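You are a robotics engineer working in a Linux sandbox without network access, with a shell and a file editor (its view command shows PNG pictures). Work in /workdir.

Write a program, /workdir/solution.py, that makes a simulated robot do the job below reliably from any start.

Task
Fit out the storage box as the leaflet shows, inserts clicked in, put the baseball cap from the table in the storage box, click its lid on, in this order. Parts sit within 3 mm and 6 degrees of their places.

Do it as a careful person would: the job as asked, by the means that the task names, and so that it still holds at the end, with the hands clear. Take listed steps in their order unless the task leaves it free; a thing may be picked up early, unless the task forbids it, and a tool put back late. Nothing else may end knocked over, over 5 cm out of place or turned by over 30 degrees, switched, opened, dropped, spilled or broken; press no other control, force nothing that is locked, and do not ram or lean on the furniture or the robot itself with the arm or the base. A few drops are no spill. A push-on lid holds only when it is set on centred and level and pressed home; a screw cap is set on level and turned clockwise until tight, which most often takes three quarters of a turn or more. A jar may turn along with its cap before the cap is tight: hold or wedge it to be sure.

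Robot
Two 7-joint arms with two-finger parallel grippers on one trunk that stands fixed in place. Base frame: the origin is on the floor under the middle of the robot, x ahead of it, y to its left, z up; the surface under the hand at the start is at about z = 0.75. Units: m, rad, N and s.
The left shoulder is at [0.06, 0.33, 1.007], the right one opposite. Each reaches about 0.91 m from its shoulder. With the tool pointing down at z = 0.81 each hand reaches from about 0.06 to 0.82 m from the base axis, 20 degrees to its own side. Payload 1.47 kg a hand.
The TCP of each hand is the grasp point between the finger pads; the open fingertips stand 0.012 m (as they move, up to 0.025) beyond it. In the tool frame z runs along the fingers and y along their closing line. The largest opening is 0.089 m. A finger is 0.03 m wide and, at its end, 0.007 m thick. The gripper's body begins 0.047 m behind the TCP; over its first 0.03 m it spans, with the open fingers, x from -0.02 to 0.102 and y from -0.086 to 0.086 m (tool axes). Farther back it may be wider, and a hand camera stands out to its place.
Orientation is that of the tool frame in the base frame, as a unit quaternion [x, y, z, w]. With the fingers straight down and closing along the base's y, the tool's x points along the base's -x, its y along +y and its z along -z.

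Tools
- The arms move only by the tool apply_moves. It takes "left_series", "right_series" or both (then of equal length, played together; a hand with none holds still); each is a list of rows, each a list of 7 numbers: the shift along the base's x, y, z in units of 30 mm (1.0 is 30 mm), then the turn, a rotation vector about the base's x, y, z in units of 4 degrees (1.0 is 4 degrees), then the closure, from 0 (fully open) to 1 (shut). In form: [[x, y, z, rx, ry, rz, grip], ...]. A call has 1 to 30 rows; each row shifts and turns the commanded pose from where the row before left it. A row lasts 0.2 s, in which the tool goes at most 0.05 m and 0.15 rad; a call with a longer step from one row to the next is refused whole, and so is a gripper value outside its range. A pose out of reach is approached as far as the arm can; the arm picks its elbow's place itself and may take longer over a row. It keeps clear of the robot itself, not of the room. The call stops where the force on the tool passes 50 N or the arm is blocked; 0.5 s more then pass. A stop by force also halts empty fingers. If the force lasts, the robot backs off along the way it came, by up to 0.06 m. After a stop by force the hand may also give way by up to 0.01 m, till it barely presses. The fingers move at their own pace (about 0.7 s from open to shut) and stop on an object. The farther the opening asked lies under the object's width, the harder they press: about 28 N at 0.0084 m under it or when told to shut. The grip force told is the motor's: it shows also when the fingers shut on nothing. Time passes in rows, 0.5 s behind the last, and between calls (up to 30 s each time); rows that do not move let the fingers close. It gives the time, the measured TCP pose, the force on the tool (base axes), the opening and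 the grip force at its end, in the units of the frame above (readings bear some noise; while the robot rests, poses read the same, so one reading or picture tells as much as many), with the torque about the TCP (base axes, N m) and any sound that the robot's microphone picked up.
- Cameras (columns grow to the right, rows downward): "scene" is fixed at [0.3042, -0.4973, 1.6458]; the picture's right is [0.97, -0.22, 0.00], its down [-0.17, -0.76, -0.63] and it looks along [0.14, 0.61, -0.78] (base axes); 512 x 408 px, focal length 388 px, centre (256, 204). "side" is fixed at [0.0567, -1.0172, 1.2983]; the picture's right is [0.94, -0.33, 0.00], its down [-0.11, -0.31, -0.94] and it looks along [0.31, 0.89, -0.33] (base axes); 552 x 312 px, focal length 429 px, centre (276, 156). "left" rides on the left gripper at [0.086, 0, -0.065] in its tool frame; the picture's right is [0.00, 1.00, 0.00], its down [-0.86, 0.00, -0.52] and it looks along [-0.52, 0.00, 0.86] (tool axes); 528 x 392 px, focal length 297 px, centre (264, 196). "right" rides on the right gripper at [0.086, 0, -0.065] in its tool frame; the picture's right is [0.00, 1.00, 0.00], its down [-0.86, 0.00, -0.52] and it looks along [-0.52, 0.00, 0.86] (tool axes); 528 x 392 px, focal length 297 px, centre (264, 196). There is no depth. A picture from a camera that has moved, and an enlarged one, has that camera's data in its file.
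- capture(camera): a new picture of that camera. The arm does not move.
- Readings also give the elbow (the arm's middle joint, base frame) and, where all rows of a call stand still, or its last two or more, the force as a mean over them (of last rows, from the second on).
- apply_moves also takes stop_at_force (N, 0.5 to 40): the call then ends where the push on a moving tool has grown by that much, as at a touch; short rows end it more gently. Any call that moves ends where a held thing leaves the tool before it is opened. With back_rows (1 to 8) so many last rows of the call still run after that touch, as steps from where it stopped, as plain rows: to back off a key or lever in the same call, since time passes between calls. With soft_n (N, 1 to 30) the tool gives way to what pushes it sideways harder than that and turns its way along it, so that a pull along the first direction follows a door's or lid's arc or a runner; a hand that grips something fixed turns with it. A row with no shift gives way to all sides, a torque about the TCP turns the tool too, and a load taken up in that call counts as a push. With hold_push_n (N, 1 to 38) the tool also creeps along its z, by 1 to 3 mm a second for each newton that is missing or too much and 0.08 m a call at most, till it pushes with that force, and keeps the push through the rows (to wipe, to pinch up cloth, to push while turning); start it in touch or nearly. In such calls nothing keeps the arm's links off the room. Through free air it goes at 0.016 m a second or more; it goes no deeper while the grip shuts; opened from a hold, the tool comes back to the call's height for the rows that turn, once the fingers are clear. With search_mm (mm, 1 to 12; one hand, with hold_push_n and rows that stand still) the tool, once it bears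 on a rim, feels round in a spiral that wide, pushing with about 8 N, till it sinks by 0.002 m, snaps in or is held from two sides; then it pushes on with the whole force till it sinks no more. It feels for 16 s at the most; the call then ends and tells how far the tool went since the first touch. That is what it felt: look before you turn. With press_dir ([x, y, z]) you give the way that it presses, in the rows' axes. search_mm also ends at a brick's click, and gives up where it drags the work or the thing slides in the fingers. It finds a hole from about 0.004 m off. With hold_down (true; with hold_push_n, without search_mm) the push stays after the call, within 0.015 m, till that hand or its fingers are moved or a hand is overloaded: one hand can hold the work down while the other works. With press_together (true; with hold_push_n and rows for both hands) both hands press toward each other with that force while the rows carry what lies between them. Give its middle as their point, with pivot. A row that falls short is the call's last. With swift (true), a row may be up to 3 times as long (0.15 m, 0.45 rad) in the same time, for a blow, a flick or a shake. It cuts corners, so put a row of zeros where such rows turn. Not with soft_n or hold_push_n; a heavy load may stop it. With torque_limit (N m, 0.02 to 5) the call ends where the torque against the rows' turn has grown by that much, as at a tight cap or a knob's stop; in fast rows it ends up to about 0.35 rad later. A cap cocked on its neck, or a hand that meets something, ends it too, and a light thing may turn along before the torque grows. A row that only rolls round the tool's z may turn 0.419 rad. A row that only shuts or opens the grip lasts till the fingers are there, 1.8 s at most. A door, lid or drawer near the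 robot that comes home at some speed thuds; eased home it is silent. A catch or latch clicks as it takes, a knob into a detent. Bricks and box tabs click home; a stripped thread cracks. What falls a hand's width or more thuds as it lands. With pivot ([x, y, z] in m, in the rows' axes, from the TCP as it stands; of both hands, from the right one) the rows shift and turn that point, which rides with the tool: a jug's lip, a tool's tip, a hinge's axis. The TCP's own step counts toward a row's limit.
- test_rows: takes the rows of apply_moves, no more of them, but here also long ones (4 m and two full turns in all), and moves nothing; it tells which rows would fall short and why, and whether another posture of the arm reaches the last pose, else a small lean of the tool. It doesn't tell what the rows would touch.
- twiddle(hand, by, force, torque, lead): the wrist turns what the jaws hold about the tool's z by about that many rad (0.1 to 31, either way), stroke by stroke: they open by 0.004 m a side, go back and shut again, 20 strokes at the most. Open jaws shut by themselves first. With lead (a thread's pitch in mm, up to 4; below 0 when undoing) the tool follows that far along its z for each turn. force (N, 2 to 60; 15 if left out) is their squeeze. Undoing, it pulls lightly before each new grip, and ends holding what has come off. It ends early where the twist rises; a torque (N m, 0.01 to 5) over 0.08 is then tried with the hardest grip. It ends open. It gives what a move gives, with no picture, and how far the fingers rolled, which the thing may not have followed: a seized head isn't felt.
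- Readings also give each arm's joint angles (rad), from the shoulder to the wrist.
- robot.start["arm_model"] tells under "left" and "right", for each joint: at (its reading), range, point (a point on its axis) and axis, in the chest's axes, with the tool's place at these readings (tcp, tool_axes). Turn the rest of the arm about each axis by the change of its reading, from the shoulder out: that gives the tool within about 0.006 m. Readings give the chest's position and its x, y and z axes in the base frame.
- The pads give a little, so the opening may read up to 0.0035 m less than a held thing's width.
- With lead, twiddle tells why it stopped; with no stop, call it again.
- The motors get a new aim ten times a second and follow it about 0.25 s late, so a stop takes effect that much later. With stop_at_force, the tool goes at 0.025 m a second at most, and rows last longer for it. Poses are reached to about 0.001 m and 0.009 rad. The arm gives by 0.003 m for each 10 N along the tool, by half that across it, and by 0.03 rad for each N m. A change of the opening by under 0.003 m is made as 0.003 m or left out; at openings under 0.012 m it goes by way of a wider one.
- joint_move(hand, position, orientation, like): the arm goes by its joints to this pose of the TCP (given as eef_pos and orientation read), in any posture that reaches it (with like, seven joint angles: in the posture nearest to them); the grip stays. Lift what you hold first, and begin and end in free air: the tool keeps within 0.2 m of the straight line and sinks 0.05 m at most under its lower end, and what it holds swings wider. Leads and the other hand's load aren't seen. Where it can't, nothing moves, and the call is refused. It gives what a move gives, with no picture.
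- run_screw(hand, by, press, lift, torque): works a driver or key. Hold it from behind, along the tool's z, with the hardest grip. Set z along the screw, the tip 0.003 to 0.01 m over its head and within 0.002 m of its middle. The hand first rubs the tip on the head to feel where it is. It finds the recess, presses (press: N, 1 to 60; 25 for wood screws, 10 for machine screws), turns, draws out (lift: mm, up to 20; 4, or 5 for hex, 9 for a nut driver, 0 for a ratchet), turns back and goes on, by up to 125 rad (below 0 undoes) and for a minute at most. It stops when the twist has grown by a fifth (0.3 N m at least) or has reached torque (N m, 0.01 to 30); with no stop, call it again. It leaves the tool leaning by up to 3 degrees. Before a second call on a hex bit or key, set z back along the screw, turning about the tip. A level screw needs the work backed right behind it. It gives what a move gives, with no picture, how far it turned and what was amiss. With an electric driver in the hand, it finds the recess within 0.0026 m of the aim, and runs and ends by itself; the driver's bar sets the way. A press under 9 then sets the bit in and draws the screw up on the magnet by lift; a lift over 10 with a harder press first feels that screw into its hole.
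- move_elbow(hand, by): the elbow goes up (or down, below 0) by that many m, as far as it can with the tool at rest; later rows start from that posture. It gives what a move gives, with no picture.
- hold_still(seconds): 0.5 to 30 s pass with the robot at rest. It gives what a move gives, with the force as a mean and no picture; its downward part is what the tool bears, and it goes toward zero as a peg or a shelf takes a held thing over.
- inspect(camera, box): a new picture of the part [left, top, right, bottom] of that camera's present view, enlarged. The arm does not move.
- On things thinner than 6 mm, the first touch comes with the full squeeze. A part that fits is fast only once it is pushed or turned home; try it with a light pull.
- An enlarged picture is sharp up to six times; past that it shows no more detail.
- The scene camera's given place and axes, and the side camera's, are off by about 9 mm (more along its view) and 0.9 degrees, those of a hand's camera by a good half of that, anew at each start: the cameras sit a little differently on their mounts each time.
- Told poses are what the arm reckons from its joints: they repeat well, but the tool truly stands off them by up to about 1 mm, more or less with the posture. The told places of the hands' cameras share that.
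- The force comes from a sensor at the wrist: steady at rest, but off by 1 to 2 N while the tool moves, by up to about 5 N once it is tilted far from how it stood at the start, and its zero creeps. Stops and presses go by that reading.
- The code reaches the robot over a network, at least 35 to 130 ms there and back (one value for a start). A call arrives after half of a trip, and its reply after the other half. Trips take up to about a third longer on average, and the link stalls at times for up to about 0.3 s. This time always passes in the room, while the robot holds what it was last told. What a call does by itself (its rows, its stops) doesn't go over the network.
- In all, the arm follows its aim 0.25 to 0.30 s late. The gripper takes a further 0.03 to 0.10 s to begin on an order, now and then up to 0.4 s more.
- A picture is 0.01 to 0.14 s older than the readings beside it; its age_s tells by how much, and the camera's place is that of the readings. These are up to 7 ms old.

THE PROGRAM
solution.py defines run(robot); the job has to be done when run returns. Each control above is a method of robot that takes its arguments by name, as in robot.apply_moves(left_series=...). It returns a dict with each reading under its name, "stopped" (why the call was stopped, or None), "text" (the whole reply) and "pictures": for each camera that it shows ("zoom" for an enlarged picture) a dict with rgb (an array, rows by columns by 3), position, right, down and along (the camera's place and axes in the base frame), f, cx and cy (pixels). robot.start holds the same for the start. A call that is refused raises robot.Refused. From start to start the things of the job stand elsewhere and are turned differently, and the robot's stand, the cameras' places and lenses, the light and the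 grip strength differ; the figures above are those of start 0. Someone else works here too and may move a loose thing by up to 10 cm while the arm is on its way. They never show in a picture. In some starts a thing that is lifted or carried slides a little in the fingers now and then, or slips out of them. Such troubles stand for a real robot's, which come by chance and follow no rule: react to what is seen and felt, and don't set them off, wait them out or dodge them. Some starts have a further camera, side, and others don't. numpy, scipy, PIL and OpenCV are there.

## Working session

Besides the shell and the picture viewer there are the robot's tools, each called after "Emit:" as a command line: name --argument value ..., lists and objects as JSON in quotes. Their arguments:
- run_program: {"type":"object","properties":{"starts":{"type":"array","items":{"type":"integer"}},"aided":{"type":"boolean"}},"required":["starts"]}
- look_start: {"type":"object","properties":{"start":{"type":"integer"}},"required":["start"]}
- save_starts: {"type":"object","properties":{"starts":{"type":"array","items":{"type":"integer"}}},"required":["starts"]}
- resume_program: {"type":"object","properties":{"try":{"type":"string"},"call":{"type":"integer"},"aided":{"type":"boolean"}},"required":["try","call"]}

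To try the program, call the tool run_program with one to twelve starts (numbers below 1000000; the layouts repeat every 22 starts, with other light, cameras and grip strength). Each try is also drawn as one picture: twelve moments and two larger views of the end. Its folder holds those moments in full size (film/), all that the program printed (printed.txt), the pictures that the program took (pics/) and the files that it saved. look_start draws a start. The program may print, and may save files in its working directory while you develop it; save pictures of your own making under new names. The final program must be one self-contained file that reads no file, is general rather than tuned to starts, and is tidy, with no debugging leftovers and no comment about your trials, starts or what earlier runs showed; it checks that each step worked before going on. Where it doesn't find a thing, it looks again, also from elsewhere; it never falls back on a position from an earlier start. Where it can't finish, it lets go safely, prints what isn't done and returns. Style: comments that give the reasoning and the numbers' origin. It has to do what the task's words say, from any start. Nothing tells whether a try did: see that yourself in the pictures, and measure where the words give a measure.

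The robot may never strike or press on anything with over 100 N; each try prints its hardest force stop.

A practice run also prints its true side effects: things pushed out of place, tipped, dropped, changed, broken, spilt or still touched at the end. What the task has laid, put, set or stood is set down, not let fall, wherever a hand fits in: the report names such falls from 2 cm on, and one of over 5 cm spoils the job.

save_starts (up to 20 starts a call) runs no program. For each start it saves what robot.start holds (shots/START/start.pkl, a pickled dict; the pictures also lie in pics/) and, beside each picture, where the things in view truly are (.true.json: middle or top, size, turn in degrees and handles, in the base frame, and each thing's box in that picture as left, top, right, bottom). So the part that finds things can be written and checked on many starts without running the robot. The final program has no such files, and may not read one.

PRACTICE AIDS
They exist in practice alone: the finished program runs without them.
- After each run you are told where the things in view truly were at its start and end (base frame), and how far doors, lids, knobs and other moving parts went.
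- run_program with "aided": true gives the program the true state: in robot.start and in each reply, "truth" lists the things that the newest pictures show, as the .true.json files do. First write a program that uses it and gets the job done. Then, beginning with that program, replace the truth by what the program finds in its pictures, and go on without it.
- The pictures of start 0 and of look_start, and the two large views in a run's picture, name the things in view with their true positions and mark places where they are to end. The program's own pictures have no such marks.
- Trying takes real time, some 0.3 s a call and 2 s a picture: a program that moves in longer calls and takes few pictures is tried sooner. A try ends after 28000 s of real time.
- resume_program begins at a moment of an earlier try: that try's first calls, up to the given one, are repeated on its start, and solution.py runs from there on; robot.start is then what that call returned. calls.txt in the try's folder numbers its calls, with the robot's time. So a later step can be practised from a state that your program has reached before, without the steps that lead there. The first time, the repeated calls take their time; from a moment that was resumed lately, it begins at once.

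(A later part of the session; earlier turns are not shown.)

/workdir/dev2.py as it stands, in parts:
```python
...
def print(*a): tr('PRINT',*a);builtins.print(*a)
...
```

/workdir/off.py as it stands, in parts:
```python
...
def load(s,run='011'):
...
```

```bash
cd /workdir; python3 - <<'E'
import glob,json
for r,lo in (('049_start128',0),('049_start131',0),('049_start126',0)):
    J=[(f,json.load(open(f))['position']) for f in sorted(glob.glob(f'runs/{r}/pics/*.json'),key=lambda f:int(f.split('/')[-1].split('_')[0]))]
    k=[i for i,(f,p) in enumerate(J) if abs(p[2]-1.18)<.008 and i>12][0]
    print(r,' '.join('%s(%.2f %.2f %.2f)'%(f.split('/')[-1][:3],*p) for f,p in J[k:k+12]))
E
```

```text
049_start128 717(0.63 0.39 1.18) 720(0.54 0.19 1.11) 724(0.55 0.13 0.93) 744(0.63 0.12 1.11) 747(0.64 0.39 1.11) 748(0.64 0.39 1.11) 750(0.63 0.39 1.18) 755(0.68 0.11 0.95) 774(0.63 0.39 1.18) 778(0.64 0.39 1.18) 781(0.59 0.39 1.11) 783(0.59 0.39 1.20)
049_start131 434(0.67 0.40 1.18) 437(0.73 0.15 1.11) 441(0.78 0.15 0.95) 461(0.67 0.40 1.18) 465(0.67 0.40 1.18) 467(0.63 0.40 1.11) 469(0.67 0.39 1.11) 489(0.67 0.13 1.11) 492(0.67 0.40 1.11) 493(0.67 0.40 1.11) 495(0.67 0.40 1.18) 497(0.67 0.40 1.11)
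049_start126 546(0.63 0.40 1.18) 550(0.75 0.14 1.11) 553(0.80 0.15 0.95) 572(0.63 0.39 1.18) 575(0.58 0.70 1.11) 578(0.54 0.71 1.11) 579(0.54 0.71 1.11) 598(0.54 0.76 1.11) 599(0.54 0.76 1.11) 624(0.60 0.39 1.20) 637(0.63 0.40 1.20)
```

```bash
cd /workdir; ls; wc -l src/*; diff -r src src_v11 && echo same
```

```text
ba.npy
ba.py
build.py
capped.pkl
clear.pkl
col.py
crop.py
dev.py
dev2.py
e1.py
e2.py
ed.py
ends.pkl
exp
fing.npy
fing.py
fitted.pkl
hands.pkl
kin.py
lay.py
lib0.py
lint.py
mont.py
off.py
p90.py
p91.py
peg.py
pics
pr.py
rests.pkl
runs
shots
solution.py
src
src_v1
src_v10
src_v11
src_v2
src_v3
src_v4
src_v5
src_v6
src_v7
src_v8
src_v9
src_v9_pre
start0
states22.pkl
t1.py
t10.py
t11.py
t12.py
t13.py
t14.py
t15.py
t16.py
t17.py
t18.py
t19.py
t2.py
t20.py
t21.py
t22.py
t23.py
t24.py
t25.py
t26.py
t27.py
t28.py
t29.py
t3.py
t30.py
t31.out
t31.py
t32.py
t33.py
t34.py
t35.py
t36.py
t37.py
t38.py
t39.py
t4.py
t40.py
t41.py
t42.py
t43.py
t44.py
t45.py
t46.py
t47.py
t48.py
t49.py
t5.py
t50.py
t51.py
t52.py
t53.py
t54.py
t55.py
t56.py
t57.py
t58.py
t59.py
t6.py
t60.py
t61.py
t7.py
t70.py
t71.py
t72.py
t73.py
t74.py
t75.py
t76.py
t77.py
t78.py
t79.py
t8.py
t80.py
t81.py
t82.py
t83.py
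t84.py
t9.py
tv.sh
v
vis0.py
   448 src/a_base.py
   427 src/b_find.py
   301 src/c_arm.py
   397 src/d_plan.py
   777 src/e_job.py
  2350 total
same
```

```bash
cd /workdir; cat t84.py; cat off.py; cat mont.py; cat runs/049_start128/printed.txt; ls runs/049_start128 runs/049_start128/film
```

```text
import glob,json,sys,numpy as np
from PIL import Image
out=[]
for r in sorted(glob.glob('runs/045_*')+glob.glob('runs/048_*')):
    J=[(f,json.load(open(f))) for f in sorted(glob.glob(r+'/pics/*_left.json'))]
    if not J: continue
    z=[j['position'][2] for f,j in J];n=0
    while n<len(z) and abs(z[-1-n]-1.2)<.008: n+=1
    C=[l.split() for l in open(r+'/calls.txt') if l[0].isdigit()];cap=[float(c[1]) for c in C if c[3]=='capture']
    print(r[5:],'lid looks',n,'last look->end %.0f s'%(float(C[-1][1])-cap[-1]),end='; ')
    if r[-3:] in('112','113'):
        k=[i for i,v in enumerate(z) if abs(v-1.18)<.008];out.append(J[k[-2]][0][:-4]+'png')
print(out)
ims=[Image.open(f).crop((130,60,400,392)).resize((540,664),Image.LANCZOS).point(lambda v:min(255,v*1.5)) for f in out]
m=Image.new('RGB',(1080,664));[m.paste(i,(540*k,0)) for k,i in enumerate(ims)];m.save('/tmp/a.png')
import pickle,glob,time
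for f in sorted(glob.glob('/workdir/src/[a-e]_*.py')): exec(compile(open(f).read(),f,'exec'))
from mont import mont
np.set_printoptions(precision=2,suppress=True,linewidth=170)
S=(0,1,2,3,4,5,6,7,9,10,14)
_c={}
def load(s,run='011'):
    if (s,run) in _c: return _c[s,run]
    D=pickle.load(open(f'/workdir/runs/{run}_start{s}/log.pkl','rb'));E={}
    for h in('left','right'):
        e=E[h]=Eye();ps=[c for c in D['log'] if c['cam']==h and c['f']<400 and c['last'][h+'_finger_gap']>.088]
        if not ps: continue
        e.ok=calibrate(e,ps[:3]);balance(e,ps[:2])
    for c in D['log']: c['v']=View(c,E[c['cam']],c['last'][c['cam']+'_eef_pos'],c['last'][c['cam']+'_finger_gap'])
    D['E']=E;_c[s,run]=D
    return D
def truth(c,name): return [t for t in c['read']['truth'] if t['name']==name and 'centre' in t]
def draw(v,pts,k=2,col=(255,255,0),im=None):
    im=cv2.resize(v.rgb,None,fx=k,fy=k,interpolation=cv2.INTER_CUBIC).clip(0,255).astype('u1') if im is None else im
    for u in v.project(pts): cv2.circle(im,tuple(np.round((u+.5)*k-.5).astype(int).tolist()),1,col,-1)
    return im
def loadlog(run):
    D=pickle.load(open(f'/workdir/runs/{run}/log.pkl','rb'))['log']
    for c in D:
        last=[x for x in D if x['cam']==c['cam']][-1]['eye']
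        e=Eye();e.mount=Pose(*last[:2]);e.white=last[2]
        c['v']=View(c,e,c['last'][c['cam']+'_eef_pos'],c['last'][c['cam']+'_finger_gap'])
    return D
import json
from PIL import Image
def cleanpic(f):
    j=json.load(open(f[:-4]+'.json'));c={k:(np.array(v) if isinstance(v,list) else v) for k,v in j.items()};c['rgb']=np.array(Image.open(f).convert('RGB'));return c
_e={}
def cleanview(run,n,gap=None):
    "a View from a clean run's left picture"
    if run not in _e:
        ps=[cleanpic(f) for f in sorted(glob.glob(f'/workdir/runs/{run}/pics/*_left.png'))[1:3]];e=_e[run]=Eye();calibrate(e,ps);balance(e,ps)
    c=cleanpic(f'/workdir/runs/{run}/pics/{n:03d}_left.png');R=np.c_[c['right'],c['down'],c['along']]@MOUNT.R.T
    return View(c,_e[run],c['position']-R@MOUNT.t,gap or OPEN_GAP)
import sys
from PIL import Image, ImageDraw
def mont(files, out, cols=3, scale=1.0, labels=None):
    ims=[Image.open(f).convert('RGB') if isinstance(f,str) else Image.fromarray(f) for f in files]
    ims=[i.resize((int(i.width*scale),int(i.height*scale)),Image.LANCZOS) for i in ims]
    w=max(i.width for i in ims);h=max(i.height for i in ims)
    rows=(len(ims)+cols-1)//cols
    M=Image.new('RGB',(w*cols,h*rows))
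    d=ImageDraw.Draw(M)
    for k,i in enumerate(ims):
        M.paste(i,((k%cols)*w,(k//cols)*h))
        l=labels[k] if labels else (files[k][-28:] if isinstance(files[k],str) else str(k))
        d.text(((k%cols)*w+3,(k//cols)*h+3),l,fill=(255,255,0))
    M.save(out)
if __name__=='__main__':
    mont(sys.argv[4:],sys.argv[1],int(sys.argv[2]),float(sys.argv[3]))
fitting a drying capsule: the drying capsule doesn't click in this way up
fitting a drying capsule: the drying capsule doesn't click in this way up
putting in the cap: the cap is not all inside the box
putting in the cap: the cap is nowhere to be seen
putting in the cap: the cap is nowhere to be seen
putting in the cap: the cap is nowhere to be seen
putting in the cap: the cap is nowhere to be seen
Not done: putting in the cap; clicking the lid on
runs/049_start128:
calls.txt
film
film.png
pics
printed.txt
solution.py

runs/049_start128/film:
00_0s.png
01_42s.png
02_93s.png
03_139s.png
04_196s.png
05_324s.png
06_446s.png
07_683s.png
08_798s.png
09_935s.png
10_1150s.png
11_1335s.png
```

```bash
cd /workdir; cat src/e_job.py
```

```text
# ---------------------------------------------------------------- the job

# Points that the cameras are held over, from this height, when a thing is looked for. Together the views
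# take in all of the table that the arms reach.
LOOKOUTS = [np.array([x, y, TABLE]) for x, y in (
    (0.42, -0.36), (0.45, -0.12), (0.35, -0.55), (0.70, -0.25),                    # the right arm's
    (0.50, 0.0), (0.58, 0.30), (0.72, 0.05), (0.32, 0.15), (0.50, 0.62))]          # the left arm's
LOOKOUT_HEIGHT = 0.42
# Out to its own side, an idle hand is clear of the other arm and of all that is worked on.
PARKED = {"left": Pose(hand(30, 20), (0.42, 0.55, 1.02)), "right": Pose(hand(-40, 20), (0.36, -0.58, 1.02))}
INSERTS = [(Rest, REST_SEAT)] + [(Ring, peg) for peg in RING_PEGS] + [(Capsule, socket) for socket in SOCKETS]
PLAY = 0.004                  # of the support in the box, each way
TRIES = 14                    # a step; a capsule that has to be turned over and slips on the way takes several
FIRM = 46                     # N: push fits take up to 45, and the robot stops itself at 50


class Job:
    """What is known of the things on the table, and the steps of the job."""

    def __init__(self, robot):
        readings = dict(robot.start, stopped=None)
        self.robot = robot
        self.left, self.right = Arm(robot, "left", readings), Arm(robot, "right", readings)
        self.arm = self.left                      # the one at work
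        self.board = self.box = self.cap = self.support = None
        self.loose, self.seated = [], []          # parts seen lying about; (kind, seat) of those that are home
        self.fitted = False                       # whether the support is in the box
        self.centred = None                       # where the support was when it had been centred
        self.nearest_lid = None                   # the least x at which the lid's near end is on the table
        self.lid_lifted = False
        self.left_at = None                       # where the hand has left or lost a thing, till that is looked for
        self.let_go = None                        # how to get the hand safely off what it is working on

    # ----- looking

    def use(self, arm):
        """Get the other arm out of this one's way."""
        other = self.right if arm is self.left else self.left
        if apart(other.pose.t, PARKED[other.side].t) > 0.02:
            other.travel(PARKED[other.side], within=0.01)
        self.arm = arm
        return arm

    def arm_near(self, point):
        """Both arms see the middle of the table; there the one at work goes on."""
        return self.left if point[1] > 0.1 else self.right if point[1] < -0.25 else self.arm

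    def look_at(self, point, distance, arm=None):
        """A view of a point on the table, from as nearly straight above as the arm allows."""
        arm = self.use(arm or self.arm_near(point))
        point = np.array([*point[:2], TABLE])
        poses = (looking_at(point, distance, facing, slant)
                 for slant in (0, -15, 15, -30, 30, 45) for facing in (0, arm.azimuth(point)))
        pose = next((pose for pose in poses if arm.reaches(pose, fold=2.8)), PARKED[arm.side])
        # A view is placed by the readings, so it serves even where the arm falls short.
        arm.travel(pose.shifted(max(0, TRAVEL - 0.06 - pose.t[2]) * UP), within=0.15)
        return arm.look()

    def search(self, name, finder, near, distance, arm=None):
        """Find a thing, first where it should be and then from each lookout, and measure it from straight above."""
        lookouts = [(point, LOOKOUT_HEIGHT) for point in sorted(LOOKOUTS, key=lambda p: apart(p, near))]
        for point, height in [(near, distance), (near, LOOKOUT_HEIGHT + 0.03)] + lookouts:
            for _ in range(3):
                found = finder(self.look_at(point, height, arm))
                if found is None:
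                    break
                if height == distance and apart(found.t, point) < 0.03:
                    return found
                point, height = found.t, distance
        raise Trouble(f"the {name} is nowhere to be seen")

    def likeliest(self, point):
        """Where to look first for a thing last seen at this point: under the hand, if it has just been lost."""
        left_at, self.left_at = self.left_at, None
        return point if left_at is None else left_at

    def on_table(self, points):
        """Which points are neither off the table nor on the leaflet, whose drawings look like the parts."""
        x, y = np.moveaxis(points[..., :2], -1, 0)
        behind_box = (x > self.box.t[0] + 0.19) & (y > self.box.t[1] - 0.17)
        return (x > 0.15) & (y < 0.8) & ~behind_box

    def at_seat(self, kind, seat):
        # Round parts go in with the hand along the box; the rest's flat sides make it face across.
        return self.support * Pose.level(*seat, PLATE + kind.middle, 0 if kind is Rest else 90)

    def seated_parts(self):
        return [Part(kind, self.at_seat(kind, seat)) for kind, seat in self.seated]

    def note_parts(self, view, wanted=None):
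        """Enter the loose parts that a view shows, and give them. Those that are gone from it are struck out.
        The wanted kind is looked for in any attitude."""
        seen = [part for kind in (Rest, Ring, Capsule) for part in find_parts(kind, view)]
        for fallen in find_fallen(wanted, view) if wanted in (Rest, Ring) else ():
            same = [part for part in seen if part.kind is wanted and apart(part.t, fallen.t) < 0.02]
            if all(part.share < fallen.share - 0.2 for part in same):
                seen = [part for part in seen if part not in same] + [fallen]
        seen = [part for part in seen if self.on_table(part.t)
                if all(home.kind is not part.kind or apart(part.t, home.t) > 0.012 for home in self.seated_parts())]
        for new, old in product(seen, self.loose):
            if old.sure and new.kind is old.kind and apart(old.t, new.t) < 0.025:
                new.follow(old)
        self.loose = seen + [old for old in self.loose if old.shows_in(view) or not view.shows(old.corners).all()
                             if all(new.kind is not old.kind or apart(old.t, new.t) > 0.02 for new in seen)]
        return seen

    def note_part(self, part):
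        """Enter a part where the hand has left it, and look for it there next."""
        self.left_at = part.t
        if part.kind is Support:
            self.support = part.pose
        else:
            self.loose.append(part)

    def note_support(self, pose):
        self.support = Pose.level(*pose.t, pose.yaw)
        if self.fitted:
            # The box's own lines are too faint to better the 4 mm that the support can be off its middle.
            self.box = Pose.level(*pose.t[:2], TABLE, wrap(pose.yaw + 90, 180) - 90)
            self.support = self.box.at_height(pose.t[2])

    def track_support(self, view, shifts=(0,)):
        """Follow the support's small shifts; tells whether it was seen about where it was."""
        leeway = [0.003, 0.003, 0.001, 0.2, 0.2, 1]
        fits = [fit_pose([view], self.support.shifted([x, y, 0]), support_contours, leeway, (8, 4, 2, 2))
                for x, y in product(shifts, shifts)]
        pose, share, count = max(fits, key=lambda fit: fit[1])
        if share < 0.55 or count < 40:
            return False
        self.note_support(pose)
        return True

    def locate_support(self, near):
        pose = self.search("crown support", find_support, near, 0.36, self.left)
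        self.note_support(pose)
        return Part(Support, pose)

    def locate_box(self):
        if self.fitted:
            self.locate_support(self.support.t)
        else:
            self.box = self.search("box", lambda view: find_clear(view, BOX_LINES, TABLE), self.box.t, 0.38, self.left)

    def locate_cap(self, near):
        self.cap = self.search("cap", lambda view: find_cap(view, self.on_table), near, 0.36, self.left)

    def seek(self, kind):
        """A loose part of this kind, freshly measured."""
        if kind is Support:
            return self.locate_support(self.likeliest(self.support.t))
        known = [part for part in self.loose if part.kind is kind]
        near = self.likeliest(max(known, key=lambda part: (part.sure, part.t[1])).t if known else self.board.t)

        def finder(view):
            seen = [part for part in self.note_parts(view, kind) if part.kind is kind]
            return min(seen, key=lambda part: apart(part.t, near), default=None)

        return self.search(kind.name, finder, near, 0.25)

    def survey(self):
        """Calibrate both hand cameras and find everything but the lid."""
        views = []
        for arm, points in ((self.right, LOOKOUTS[:4]), (self.left, LOOKOUTS[4:])):
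            self.use(arm)
            pictures, places = [], []
            for point in points:
                arm.travel(looking_at(point, LOOKOUT_HEIGHT, 0))
                pictures.append(arm.picture())
                places.append(arm.pose.t)
                if len(pictures) > 1 and calibrate(arm.eye, pictures):
                    break
            else:
                raise Trouble(f"the {arm.side} camera doesn't show its fingers clearly")
            balance(arm.eye, pictures)
            views += [View(picture, arm.eye, tcp) for picture, tcp in zip(pictures, places)]
        self.board = find_board(views)
        if self.board is None:
            self.board = self.search("board", lambda view: find_board([view]), LOOKOUTS[1], LOOKOUT_HEIGHT)
        # The closer looks begin from what these views show, or else from beside the board.
        beside = Pose(None, self.board.t + [0.2, 0.3, 0])
        self.support = next(filter(None, map(find_support, views[::-1])), self.board)
        self.box = find_clear(views[-1], BOX_LINES, TABLE) or beside
        self.locate_box()
        for view in views:
            self.note_parts(view)
        self.locate_cap(next(filter(None, (find_cap(view, self.on_table) for view in views[::-1])), beside).t)

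    def ground(self, cap=True):
        parts, fitted = self.loose + self.seated_parts(), self.support if self.fitted else None
        return chart_ground(self.board, self.box, self.cap if cap else None, parts, fitted)

    # ----- taking, carrying and setting down

    def reach_down(self, arm, target, ground, within=0.003):
        """Come down to a pose: briskly while there is room all round, feeling the way where there isn't."""
        tight = ground.depth(target(hand_points(round(arm.gap, 3))), 0.010) + 0.010
        arm.travel(target.shifted(max(0, tight) * UP), within)
        if tight > 0:
            arm.move(target, 0.005, within, guard=8)

    def pick(self, arm, part, grip, ground):
        """Take a part and lift it clear. Gives its pose in the tool's frame."""
        self.use(arm).open_to(grip.opening)
        self.reach_down(arm, ground.stance(part) * grip.lowered.shifted(0.05 * UP), ground)
        # Someone may have moved it meanwhile. Seen from here, the arm's own small errors cancel out, too.
        view = arm.look()
        seen = Part.fitted(part.kind, view, [part.pose], [0.005] * 3 + [5] * 3, (10, 5, 2, 2))
        if seen.share < 0.6 or apart(seen.t, part.t) > 0.012:
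            # A part that leans on something may fit badly and still be there.
            if seen.share > 0.6 or not part.shows_in(view):
                raise Trouble(f"the {part.kind.name} is no longer where it was")
            seen = part
        stance = ground.stance(seen)
        lowered, tool = stance * grip.lowered, stance * grip.tool
        arm.move(stance * grip.lowered.shifted(0.035 * UP), 0.01, 0.0015)
        arm.move(lowered, 0.004, 0.001, guard=8)
        if grip.short:
            arm.move(tool, 0.004, 0.001, guard=8)
        # As the fingers shut it may turn its thinnest way between them.
        arm.open_to(min(part.kind.width, 2 * part.kind.middle) - SQUEEZE)
        if not arm.gripping:
            raise Trouble(f"the fingers missed the {part.kind.name}")
        slant = 0 if part.lying else part.height * abs(tool.R[:, 1] @ seen.pose.R[:, 2])
        if arm.gap > max(grip.width, part.kind.width) + slant + 0.004:
            arm.missed.append(lowered)
            raise Trouble(f"the fingers hold more than the {part.kind.name}")

        def put_back():
            self.set_down(arm, part.kind, grip.held, lowered, grip.opening, ground)
            self.note_part(part)

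        self.let_go = put_back
        if grip.short:
            arm.shift(lowered.t - tool.t + 0.003 * UP, 0.006)
        arm.shift(0.03 * UP, 0.006)
        # Lying higher than the board, the support has fallen on top of something.
        if part.kind is Support and seen.t[2] < TABLE + 2 * BOARD:
            arm.shift(way_out(arm, seen.corners + 0.027 * UP, self.cap, self.ground(cap=False)))
        return grip.held

    def carry(self, arm, kind, held, target, height, ground):
        """Carry a part to that height above a pose: low over the table if the arm can keep to that line and
        go on down from there, else by the joints."""
        points = np.r_[hand_points(kind.width), held(kind.corners), held(0.5 * kind.corners)]
        path = ground.over(arm.line_to(target.shifted(height * UP), 0.03), points)
        if arm.can_follow(path + [target]):
            arm.follow(path)
        else:
            arm.travel(target.at_height(max(TRAVEL, path[-1].t[2])))
        arm.move(path[-1], 0.012, 0.002)

    def set_down(self, arm, kind, held, tool, opening, ground):
        """Carry a part to where it stands with the tool about at this pose, lower it till it does, and let go."""
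        self.carry(arm, kind, held, tool, 0.03, ground)
        arm.move(tool.shifted(0.012 * UP), 0.005, 0.0015, guard=6)
        arm.touch(0.024)
        self.release(arm, opening)

    def release(self, arm, opening):
        self.let_go = None
        arm.open_to(opening)
        arm.shift(0.045 * UP, 0.006)

    def set_aside(self, part, ground):
        """Put a part down in the open, turned if need be, a step nearer to how the left hand has to take it."""
        arms = [self.left, self.right]
        for grips, arm in product((proper_grips, rough_grips), sorted(arms, key=lambda arm: arm is not self.arm)):
            for grip in islice(free_grips(arm, part, ground, grips), 4):
                spot = free_spot(arm, arms, part, grip, ground, self.board.t[0] - 0.06)
                if spot:
                    self.set_down(arm, part.kind, self.pick(arm, part, grip, ground), spot[0], grip.opening, ground)
                    self.note_part(spot[1])
                    arm.open_to(OPEN_GAP)
                    return True
        drag = part.kind is not Support and free_drag(self.left, part, ground)
        if drag:
            self.use(self.left)
            self.drag(part.kind.name, *drag, 0)
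            self.left.rise()
            self.left.open_to(OPEN_GAP)
< truncated lines 283-472 >
... [(off_centre(self.left.look(), self.support)[0], 0)]
            if abs(moves[0][0]) < 0.0012:
                self.centred = self.support.t
                return
        raise Trouble("the support won't stay in the box's middle")

    # ----- the cap

    def view_box(self):
        """A view of the whole box, and whether the support is still centred and the box straight."""
        view = self.look_at(self.box.t, 0.43, self.left)
        if not self.track_support(view):
            self.locate_box()
            view = self.look_at(self.box.t, 0.43, self.left)
        # The rims tell the offset to a millimetre. A support that has not stirred is trusted more than they are.
        stirred = apart(self.support.t, self.centred) > 0.0015
        return view, not (stirred and (self.askew() or np.hypot(*off_centre(view, self.support)) > 0.002))

    def cap_inside(self, view):
        """Whether the view shows all of the cap within the rim."""
        cap = find_cap(view, self.on_table)
        if cap is None:
            return False
        outline = self.box.inverse()(view.at_height(view.project(cap.outline), TABLE + BOX_RIM))
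        return (np.abs(outline[:, :2]) < [0.109, 0.176]).all()

    def pinch_cap(self):
        """Press the open fingertips on the cloth and gather a fold. Gives the tool's pose there."""
        left, ground = self.left, self.ground(cap=False)
        tool = cap_pinch(left, self.cap, self.box, ground)
        if tool is None:
            raise Trouble("the hand can't get at the cap")
        left.open_to(0.06)
        self.reach_down(left, tool.shifted(0.09 * UP), self.ground())
        if tool.t[2] < TABLE + 0.02:              # on the table, where someone may have moved it meanwhile
            again = find_cap(left.look(), self.on_table)
            if again is None or apart(again.pinch, self.cap.pinch) > 0.05:
                raise Trouble("the cap is no longer where it was")
            # Propped up on the box, it only seems to have moved, towards the wall.
            if ground.room(tool.shifted(again.pinch - self.cap.pinch + 0.025 * UP)(hand_points(0.06))):
                tool = tool.shifted(again.pinch - self.cap.pinch)
        left.move(tool.at_height(left.pose.t[2]), 0.005, guard=8)
        left.touch(left.pose.t[2] - tool.t[2])
        left.open_to(0)
        if not left.gripping:
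            left.missed.append(tool)
            raise Trouble("the fingers caught no cloth")
        return left.pose

    def lay_cap(self, place):
        """Lift the cap by a fold, and lay it along the y of a frame 45 mm under what it is to lie on."""
        left, tool = self.left, self.pinch_cap()
        high = TABLE + BOX_RIM + self.cap.hang + 0.035

        def put_back():
            left.rise(high)
            left.move(tool.at_height(high), 0.012, 0.01)
            left.move(tool.shifted(0.03 * UP), 0.012, 0.02, guard=8)
            self.release(left, 0.04)

        def path(facing, back):
            # Its back lands first, and is left lying as the hand draws the brim's way; that spreads it out.
            return [Pose(hand(facing, 25), place((0, back * y, z))) for y, z in (
                (0.04, high - place.t[2]), (0.04, 0.18), (0.008, 0.13), (-0.017, 0.10), (-0.017, 0.075))]

        self.let_go = put_back
        left.shift((high - left.pose.t[2]) * UP, 0.012)
        across = place.yaw + facing_of(tool.R) - self.cap.yaw
        paths = [path(across + 90 * back, back) for back in sorted((1, -1), key=lambda b: abs(wrap(across + 90 * b)))]
        above, *down = next((poses for poses in paths if all(map(left.reaches, poses))), paths[0])
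        left.move(above, 0.012)
        for pose in down:
            left.move(pose, 0.012, 0.02, guard=8)
            if left.stopped:
                break
        self.release(left, 0.04)
        left.rise()
        left.open_to(OPEN_GAP)

    def put_cap(self):
        """Lay the cap in the box. Where that has gone wrong, it is laid out beside the box and the box put right."""
        near = self.likeliest(self.cap.t)
        view, in_order = self.view_box()
        if in_order and self.cap_inside(view):
            return
        self.locate_cap(near)
        if gap_between(self.cap.outline, self.box(BOX_OUTLINE)) < 0.005:
            # There is room on the right, where the support lay.
            beside = Pose.level(self.box.t[0], self.box.t[1] - 0.27, TABLE - 0.035, -90)
            self.lay_cap(beside)
            self.locate_cap(beside.t)
            self.check_inserts()
            in_order = self.view_box()[1]
        if not in_order:
            self.centre_support()
        self.lay_cap(self.box)
        view, in_order = self.view_box()
        if not self.cap_inside(view):
            raise Trouble("the cap is not all inside the box")
        if not in_order:
            raise Trouble("the cap has pushed the support or the box out of place")

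    # ----- the lid

    def drag_lid(self, point, by, gap=0.06):
        """Spread, the fingertips keep the lid from turning."""
        self.drag("lid", point, hand(self.left.azimuth(point), 15), by, gap)

    def bring_lid_to_edge(self):
        """Slide the lid till the corner to be pinched stands out. Gives its pose and the grip on it."""
        left = self.left
        near = self.box.t + [-0.05, 0.3, 0]
        for _ in range(6):
            lid = self.search("lid", lambda view: find_clear(view, LID_LINES, TABLE), near, 0.36, left)
            edge = find_table_edge(left.look(), lid)
            if edge is None:
                raise Trouble("the table's edge is not seen beside the lid")
            # The table is known to be under the board, and under the lid where that lay at first.
            self.nearest_lid = self.nearest_lid or min(lid.t[0], self.board.t[0] - 0.1 + LID_SIZE[1])
            place, grip = plan_lid(left, lid, self.box, edge, self.nearest_lid)
            if abs(wrap(place.yaw - lid.yaw)) > 1:
                # Drawn at one end by a single point, it turns about the other.
                end = max(([0, y, LID_TOP] for y in (-0.11, 0.11)), key=lambda end: apart(lid(end), place(end)))
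                self.drag_lid(lid(end), place(end) - lid(end), 0)
            elif apart(place.t, lid.t) > 0.004:
                # The fingertips stay on the side that has the table under it.
                by = place.t - lid.t
                self.drag_lid(lid.t + [0, -0.03, LID_TOP], by + 0.002 * unit(by))
            else:
                return lid, grip
            left.open_to(OPEN_GAP)
            near = place.t
        raise Trouble("the lid won't slide out over the table's edge")

    def lay_lid(self):
        """Pinch the lid at the table's edge and lay it on the box, LID_OUT short of its place."""
        left = self.left
        lid, grip = self.bring_lid_to_edge()
        tool = lid * grip
        back = -(LID_PINCH + 0.015) * tool.R[:, 2]
        left.open_to(0.045)
        left.rise()
        left.repose(tool.shifted(back + 0.21 * UP), SIDEWAYS)

        def put_back():
            if left.gripping:
                left.rise(LID_CARRY)
                left.move(tool.at_height(LID_CARRY), 0.015)
                left.move(tool, 0.008)
            self.leave_lid()

        self.let_go = put_back
        left.move(tool.shifted(back + 0.03 * UP), 0.012)
        left.move(tool.shifted(back), 0.005, 0.001, guard=8)
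        # The fingers close to less than the lid's thickness once the skirt is behind the pad.
        for deeper in (0, 0.006):
            left.open_to(0.045)
            left.move(tool.shifted(deeper * tool.R[:, 2]), 0.005, 0.0015, guard=6)
            left.open_to(0)
            if 0.005 < left.gap < LID_TOP - 0.0012:
                break
        else:
            left.open_to(0.045)
            raise Trouble("the fingers have no deep hold on the lid")
        self.lid_lifted, left.snapped = True, False
        left.shift(0.03 * UP, 0.005)
        left.shift([0, -0.03, LID_CARRY - left.pose.t[2]], 0.01)
        laid = self.box * LID_LAID * grip
        left.move(laid.at_height(LID_CARRY), 0.015, 0.001)
        left.move(laid.shifted(0.07 * UP), 0.01)
        left.shift(laid.t - left.pose.t, 0.005, stop_at_force=6)
        left.open_to(0.055)
        left.move(laid.shifted(-0.006 * UP), 0.004, guard=6)
        self.leave_lid()

    def leave_lid(self):
        """Draw the open, level fingers off the lid, and turn the hand down again."""
        left, self.let_go = self.left, None
        left.open_to(max(0.045, left.gap))
        left.shift(-(LID_PINCH + 0.015) * left.pose.R[:, 2], 0.006)
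        left.rise(TRAVEL + 0.07)
        left.travel(looking_at(self.box(LID_LAID.t * [0, 0.5, 0]), 0.45, 0))

    def lid_on_box(self, expected):
        """The lid's pose in the box's frame, or None if it is not seen lying there."""
        self.left.open_to(OPEN_GAP)
        for aside in (0, 0.05):
            view = self.look_at(self.box(expected.t / 2 + [aside, 0, 0]), 0.45, self.left)
            self.track_support(view, (0, -0.012, 0.012))
            lid = find_clear(view, LID_LINES, TABLE + LID_SEAT + 0.003, tilt=2)
            if lid and apart(lid.t, self.box.t) < 0.15:
                return self.box.inverse() * lid
        return None

    def shove_lid(self, lid, by, along=0.0):
        """Move the lid on the box by a step along the box's x or y, pushing at a point that far along the skirt.
        Pushed 4 mm farther than it needs, the skirt meets the box and squares the lid. The box slides by that
        much, which is kept short because the support creeps in a sliding box."""
        left, way = self.left, unit(by)
        point = (self.box * lid)(-way * [*LID_SIZE[:2], 0] + along * np.abs(way[[1, 0, 2]]))
        way, distance = self.box.R @ way, np.linalg.norm(by) + 0.004
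        # The shut fingers come down 8 mm outside the skirt, to 8 mm under it; their edge is 15.5 mm off their middle.
        tips = point - 0.0235 * way - 0.008 * UP
        hands = (turn(way, roll) @ hand(bearing(way) + flip) for roll in (0, 20, -20, 40, -40) for flip in (0, 180))
        tools = (Pose(R, tips - R @ [0, 0, tip_depth(0)]) for R in hands)
        tool = next((tool for tool in tools if left.reaches(tool) and left.reaches(tool.shifted(distance * way))), None)
        if tool is None:
            return self.drag_lid((self.box * lid)((0, 0, LID_TOP)), distance * way)
        left.open_to(0)
        left.travel(tool.shifted(0.045 * UP))
        left.move(tool, 0.006, 0.0015, guard=6)
        # A step in the lid's underside catches on the rim 14 mm from home, and has to be lifted 2 mm. So the
        # fingers rub up and down as they push, by less than the skirt's 7 mm so that it can't pass over the rim.
        teeth = min(6, int(distance / 0.005))
        left.shift((distance + 0.008 - 0.005 * teeth) * way, 0.005)
        up, down = np.r_[0.002 * way + 0.0017 * UP, 0, 0, 0], np.r_[-0.0005 * way - 0.00255 * UP, 0, 0, 0]
        left.play(([up] * 3 + [down] * 2) * teeth)
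        left.shift(-0.008 * way)
        left.shift(0.04 * UP)

    def press_lid(self):
        left, point = self.left, self.box((0, 0, LID_SEAT + LID_TOP + 0.003))
        if self.fingertips_on(point, hand(left.azimuth(point)), 0) is None:
            raise Trouble("the lid is not felt on the box")
        left.press(FIRM)
        left.shift(0.02 * UP)

    def close_lid(self):
        """Lay the lid on, shove it till it is within the 7 mm from which its skirt finds the rim, and press it home."""
        left = self.left
        lid = self.lid_on_box(LID_LAID) if self.lid_lifted else None
        if lid is None:
            self.lay_lid()
            lid = self.lid_on_box(LID_LAID) or LID_LAID
        for _ in range(8):
            # The end that is farther off to the side is seen to first, if the rim would catch there.
            end = max((-0.1, 0.1), key=lambda y: abs(lid((0, y, 0))[0]))
            aside, ahead = lid((0, end, 0))[0], lid.t[1]
            if max(abs(aside), abs(ahead)) < 0.007:
                self.press_lid()
                if left.snapped:
                    left.rise(TRAVEL + 0.1)
                    return
            if abs(aside) > 0.010 or abs(aside) > max(0.006, abs(ahead)):
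                self.shove_lid(lid, [-aside, 0, 0], end)
            elif abs(ahead) > 0.006:
                self.shove_lid(lid, [0, -ahead, 0])
            else:
                # The picture can't tell so small an offset, but the side whose skirt rides on the rim is 7 mm high.
                slope = lid.R[2, :2] * LID_SIZE[:2]
                self.shove_lid(lid, 0.005 * np.sign(lid.R[2]) * np.eye(3)[np.abs(slope).argmax()])
            lid = self.lid_on_box(Pose()) or Pose(None, LID_SEAT * UP)
        raise Trouble("the lid doesn't click")

    # ----- going through them

    def recover(self):
        """Set down what is held, and get the hand up and open."""
        arm, self.left_at = self.arm, self.arm.pose.t
        let_go, self.let_go = self.let_go, None
        if let_go and (arm.gripping or abs(arm.pose.R[2, 2]) < 0.1):
            let_go()
            self.left_at = arm.pose.t
        arm.open_to(arm.gap + 0.006)
        arm.rise()
        arm.open_to(OPEN_GAP)

    def attempt(self, name, step):
        """Try a step till it works. Slips come by chance; the same other trouble four times running ends the tries."""
        troubles, self.left.missed, self.right.missed = [], [], []
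        for _ in range(TRIES):
            try:
                step()
                return True
            # A refused call, or a picture that upsets a fit, must not leave the hand holding something either.
            except Exception as trouble:
                print(f"{name}: {trouble}")
                troubles.append(trouble)
            for _ in range(2):
                try:
                    self.recover()
                    break
                except (Trouble, self.robot.Refused) as trouble:
                    print(f"{name}, letting go: {trouble}")
            if [str(t) for t in troubles[-4:] if not isinstance(t, Slip)] == [str(troubles[-1])] * 4:
                break
        return False

    def steps(self):
        return [("looking over the table", self.survey),
                ("laying in the crown support", self.place_support),
                *((f"fitting a {kind.name}", partial(self.insert, kind, seat)) for kind, seat in INSERTS),
                ("checking the inserts", self.check_inserts),
                ("centring the crown support", self.centre_support),
                ("putting in the cap", self.put_cap),
                ("clicking the lid on", self.close_lid)]


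def run(robot):
    job = Job(robot)
    steps = job.steps()
    for k, (name, step) in enumerate(steps):
        if not job.attempt(name, step):
            print("Not done: " + "; ".join(name for name, _ in steps[k:]))
            return
    print("The box is fitted out, the cap is in it and the lid is clicked on.")
```

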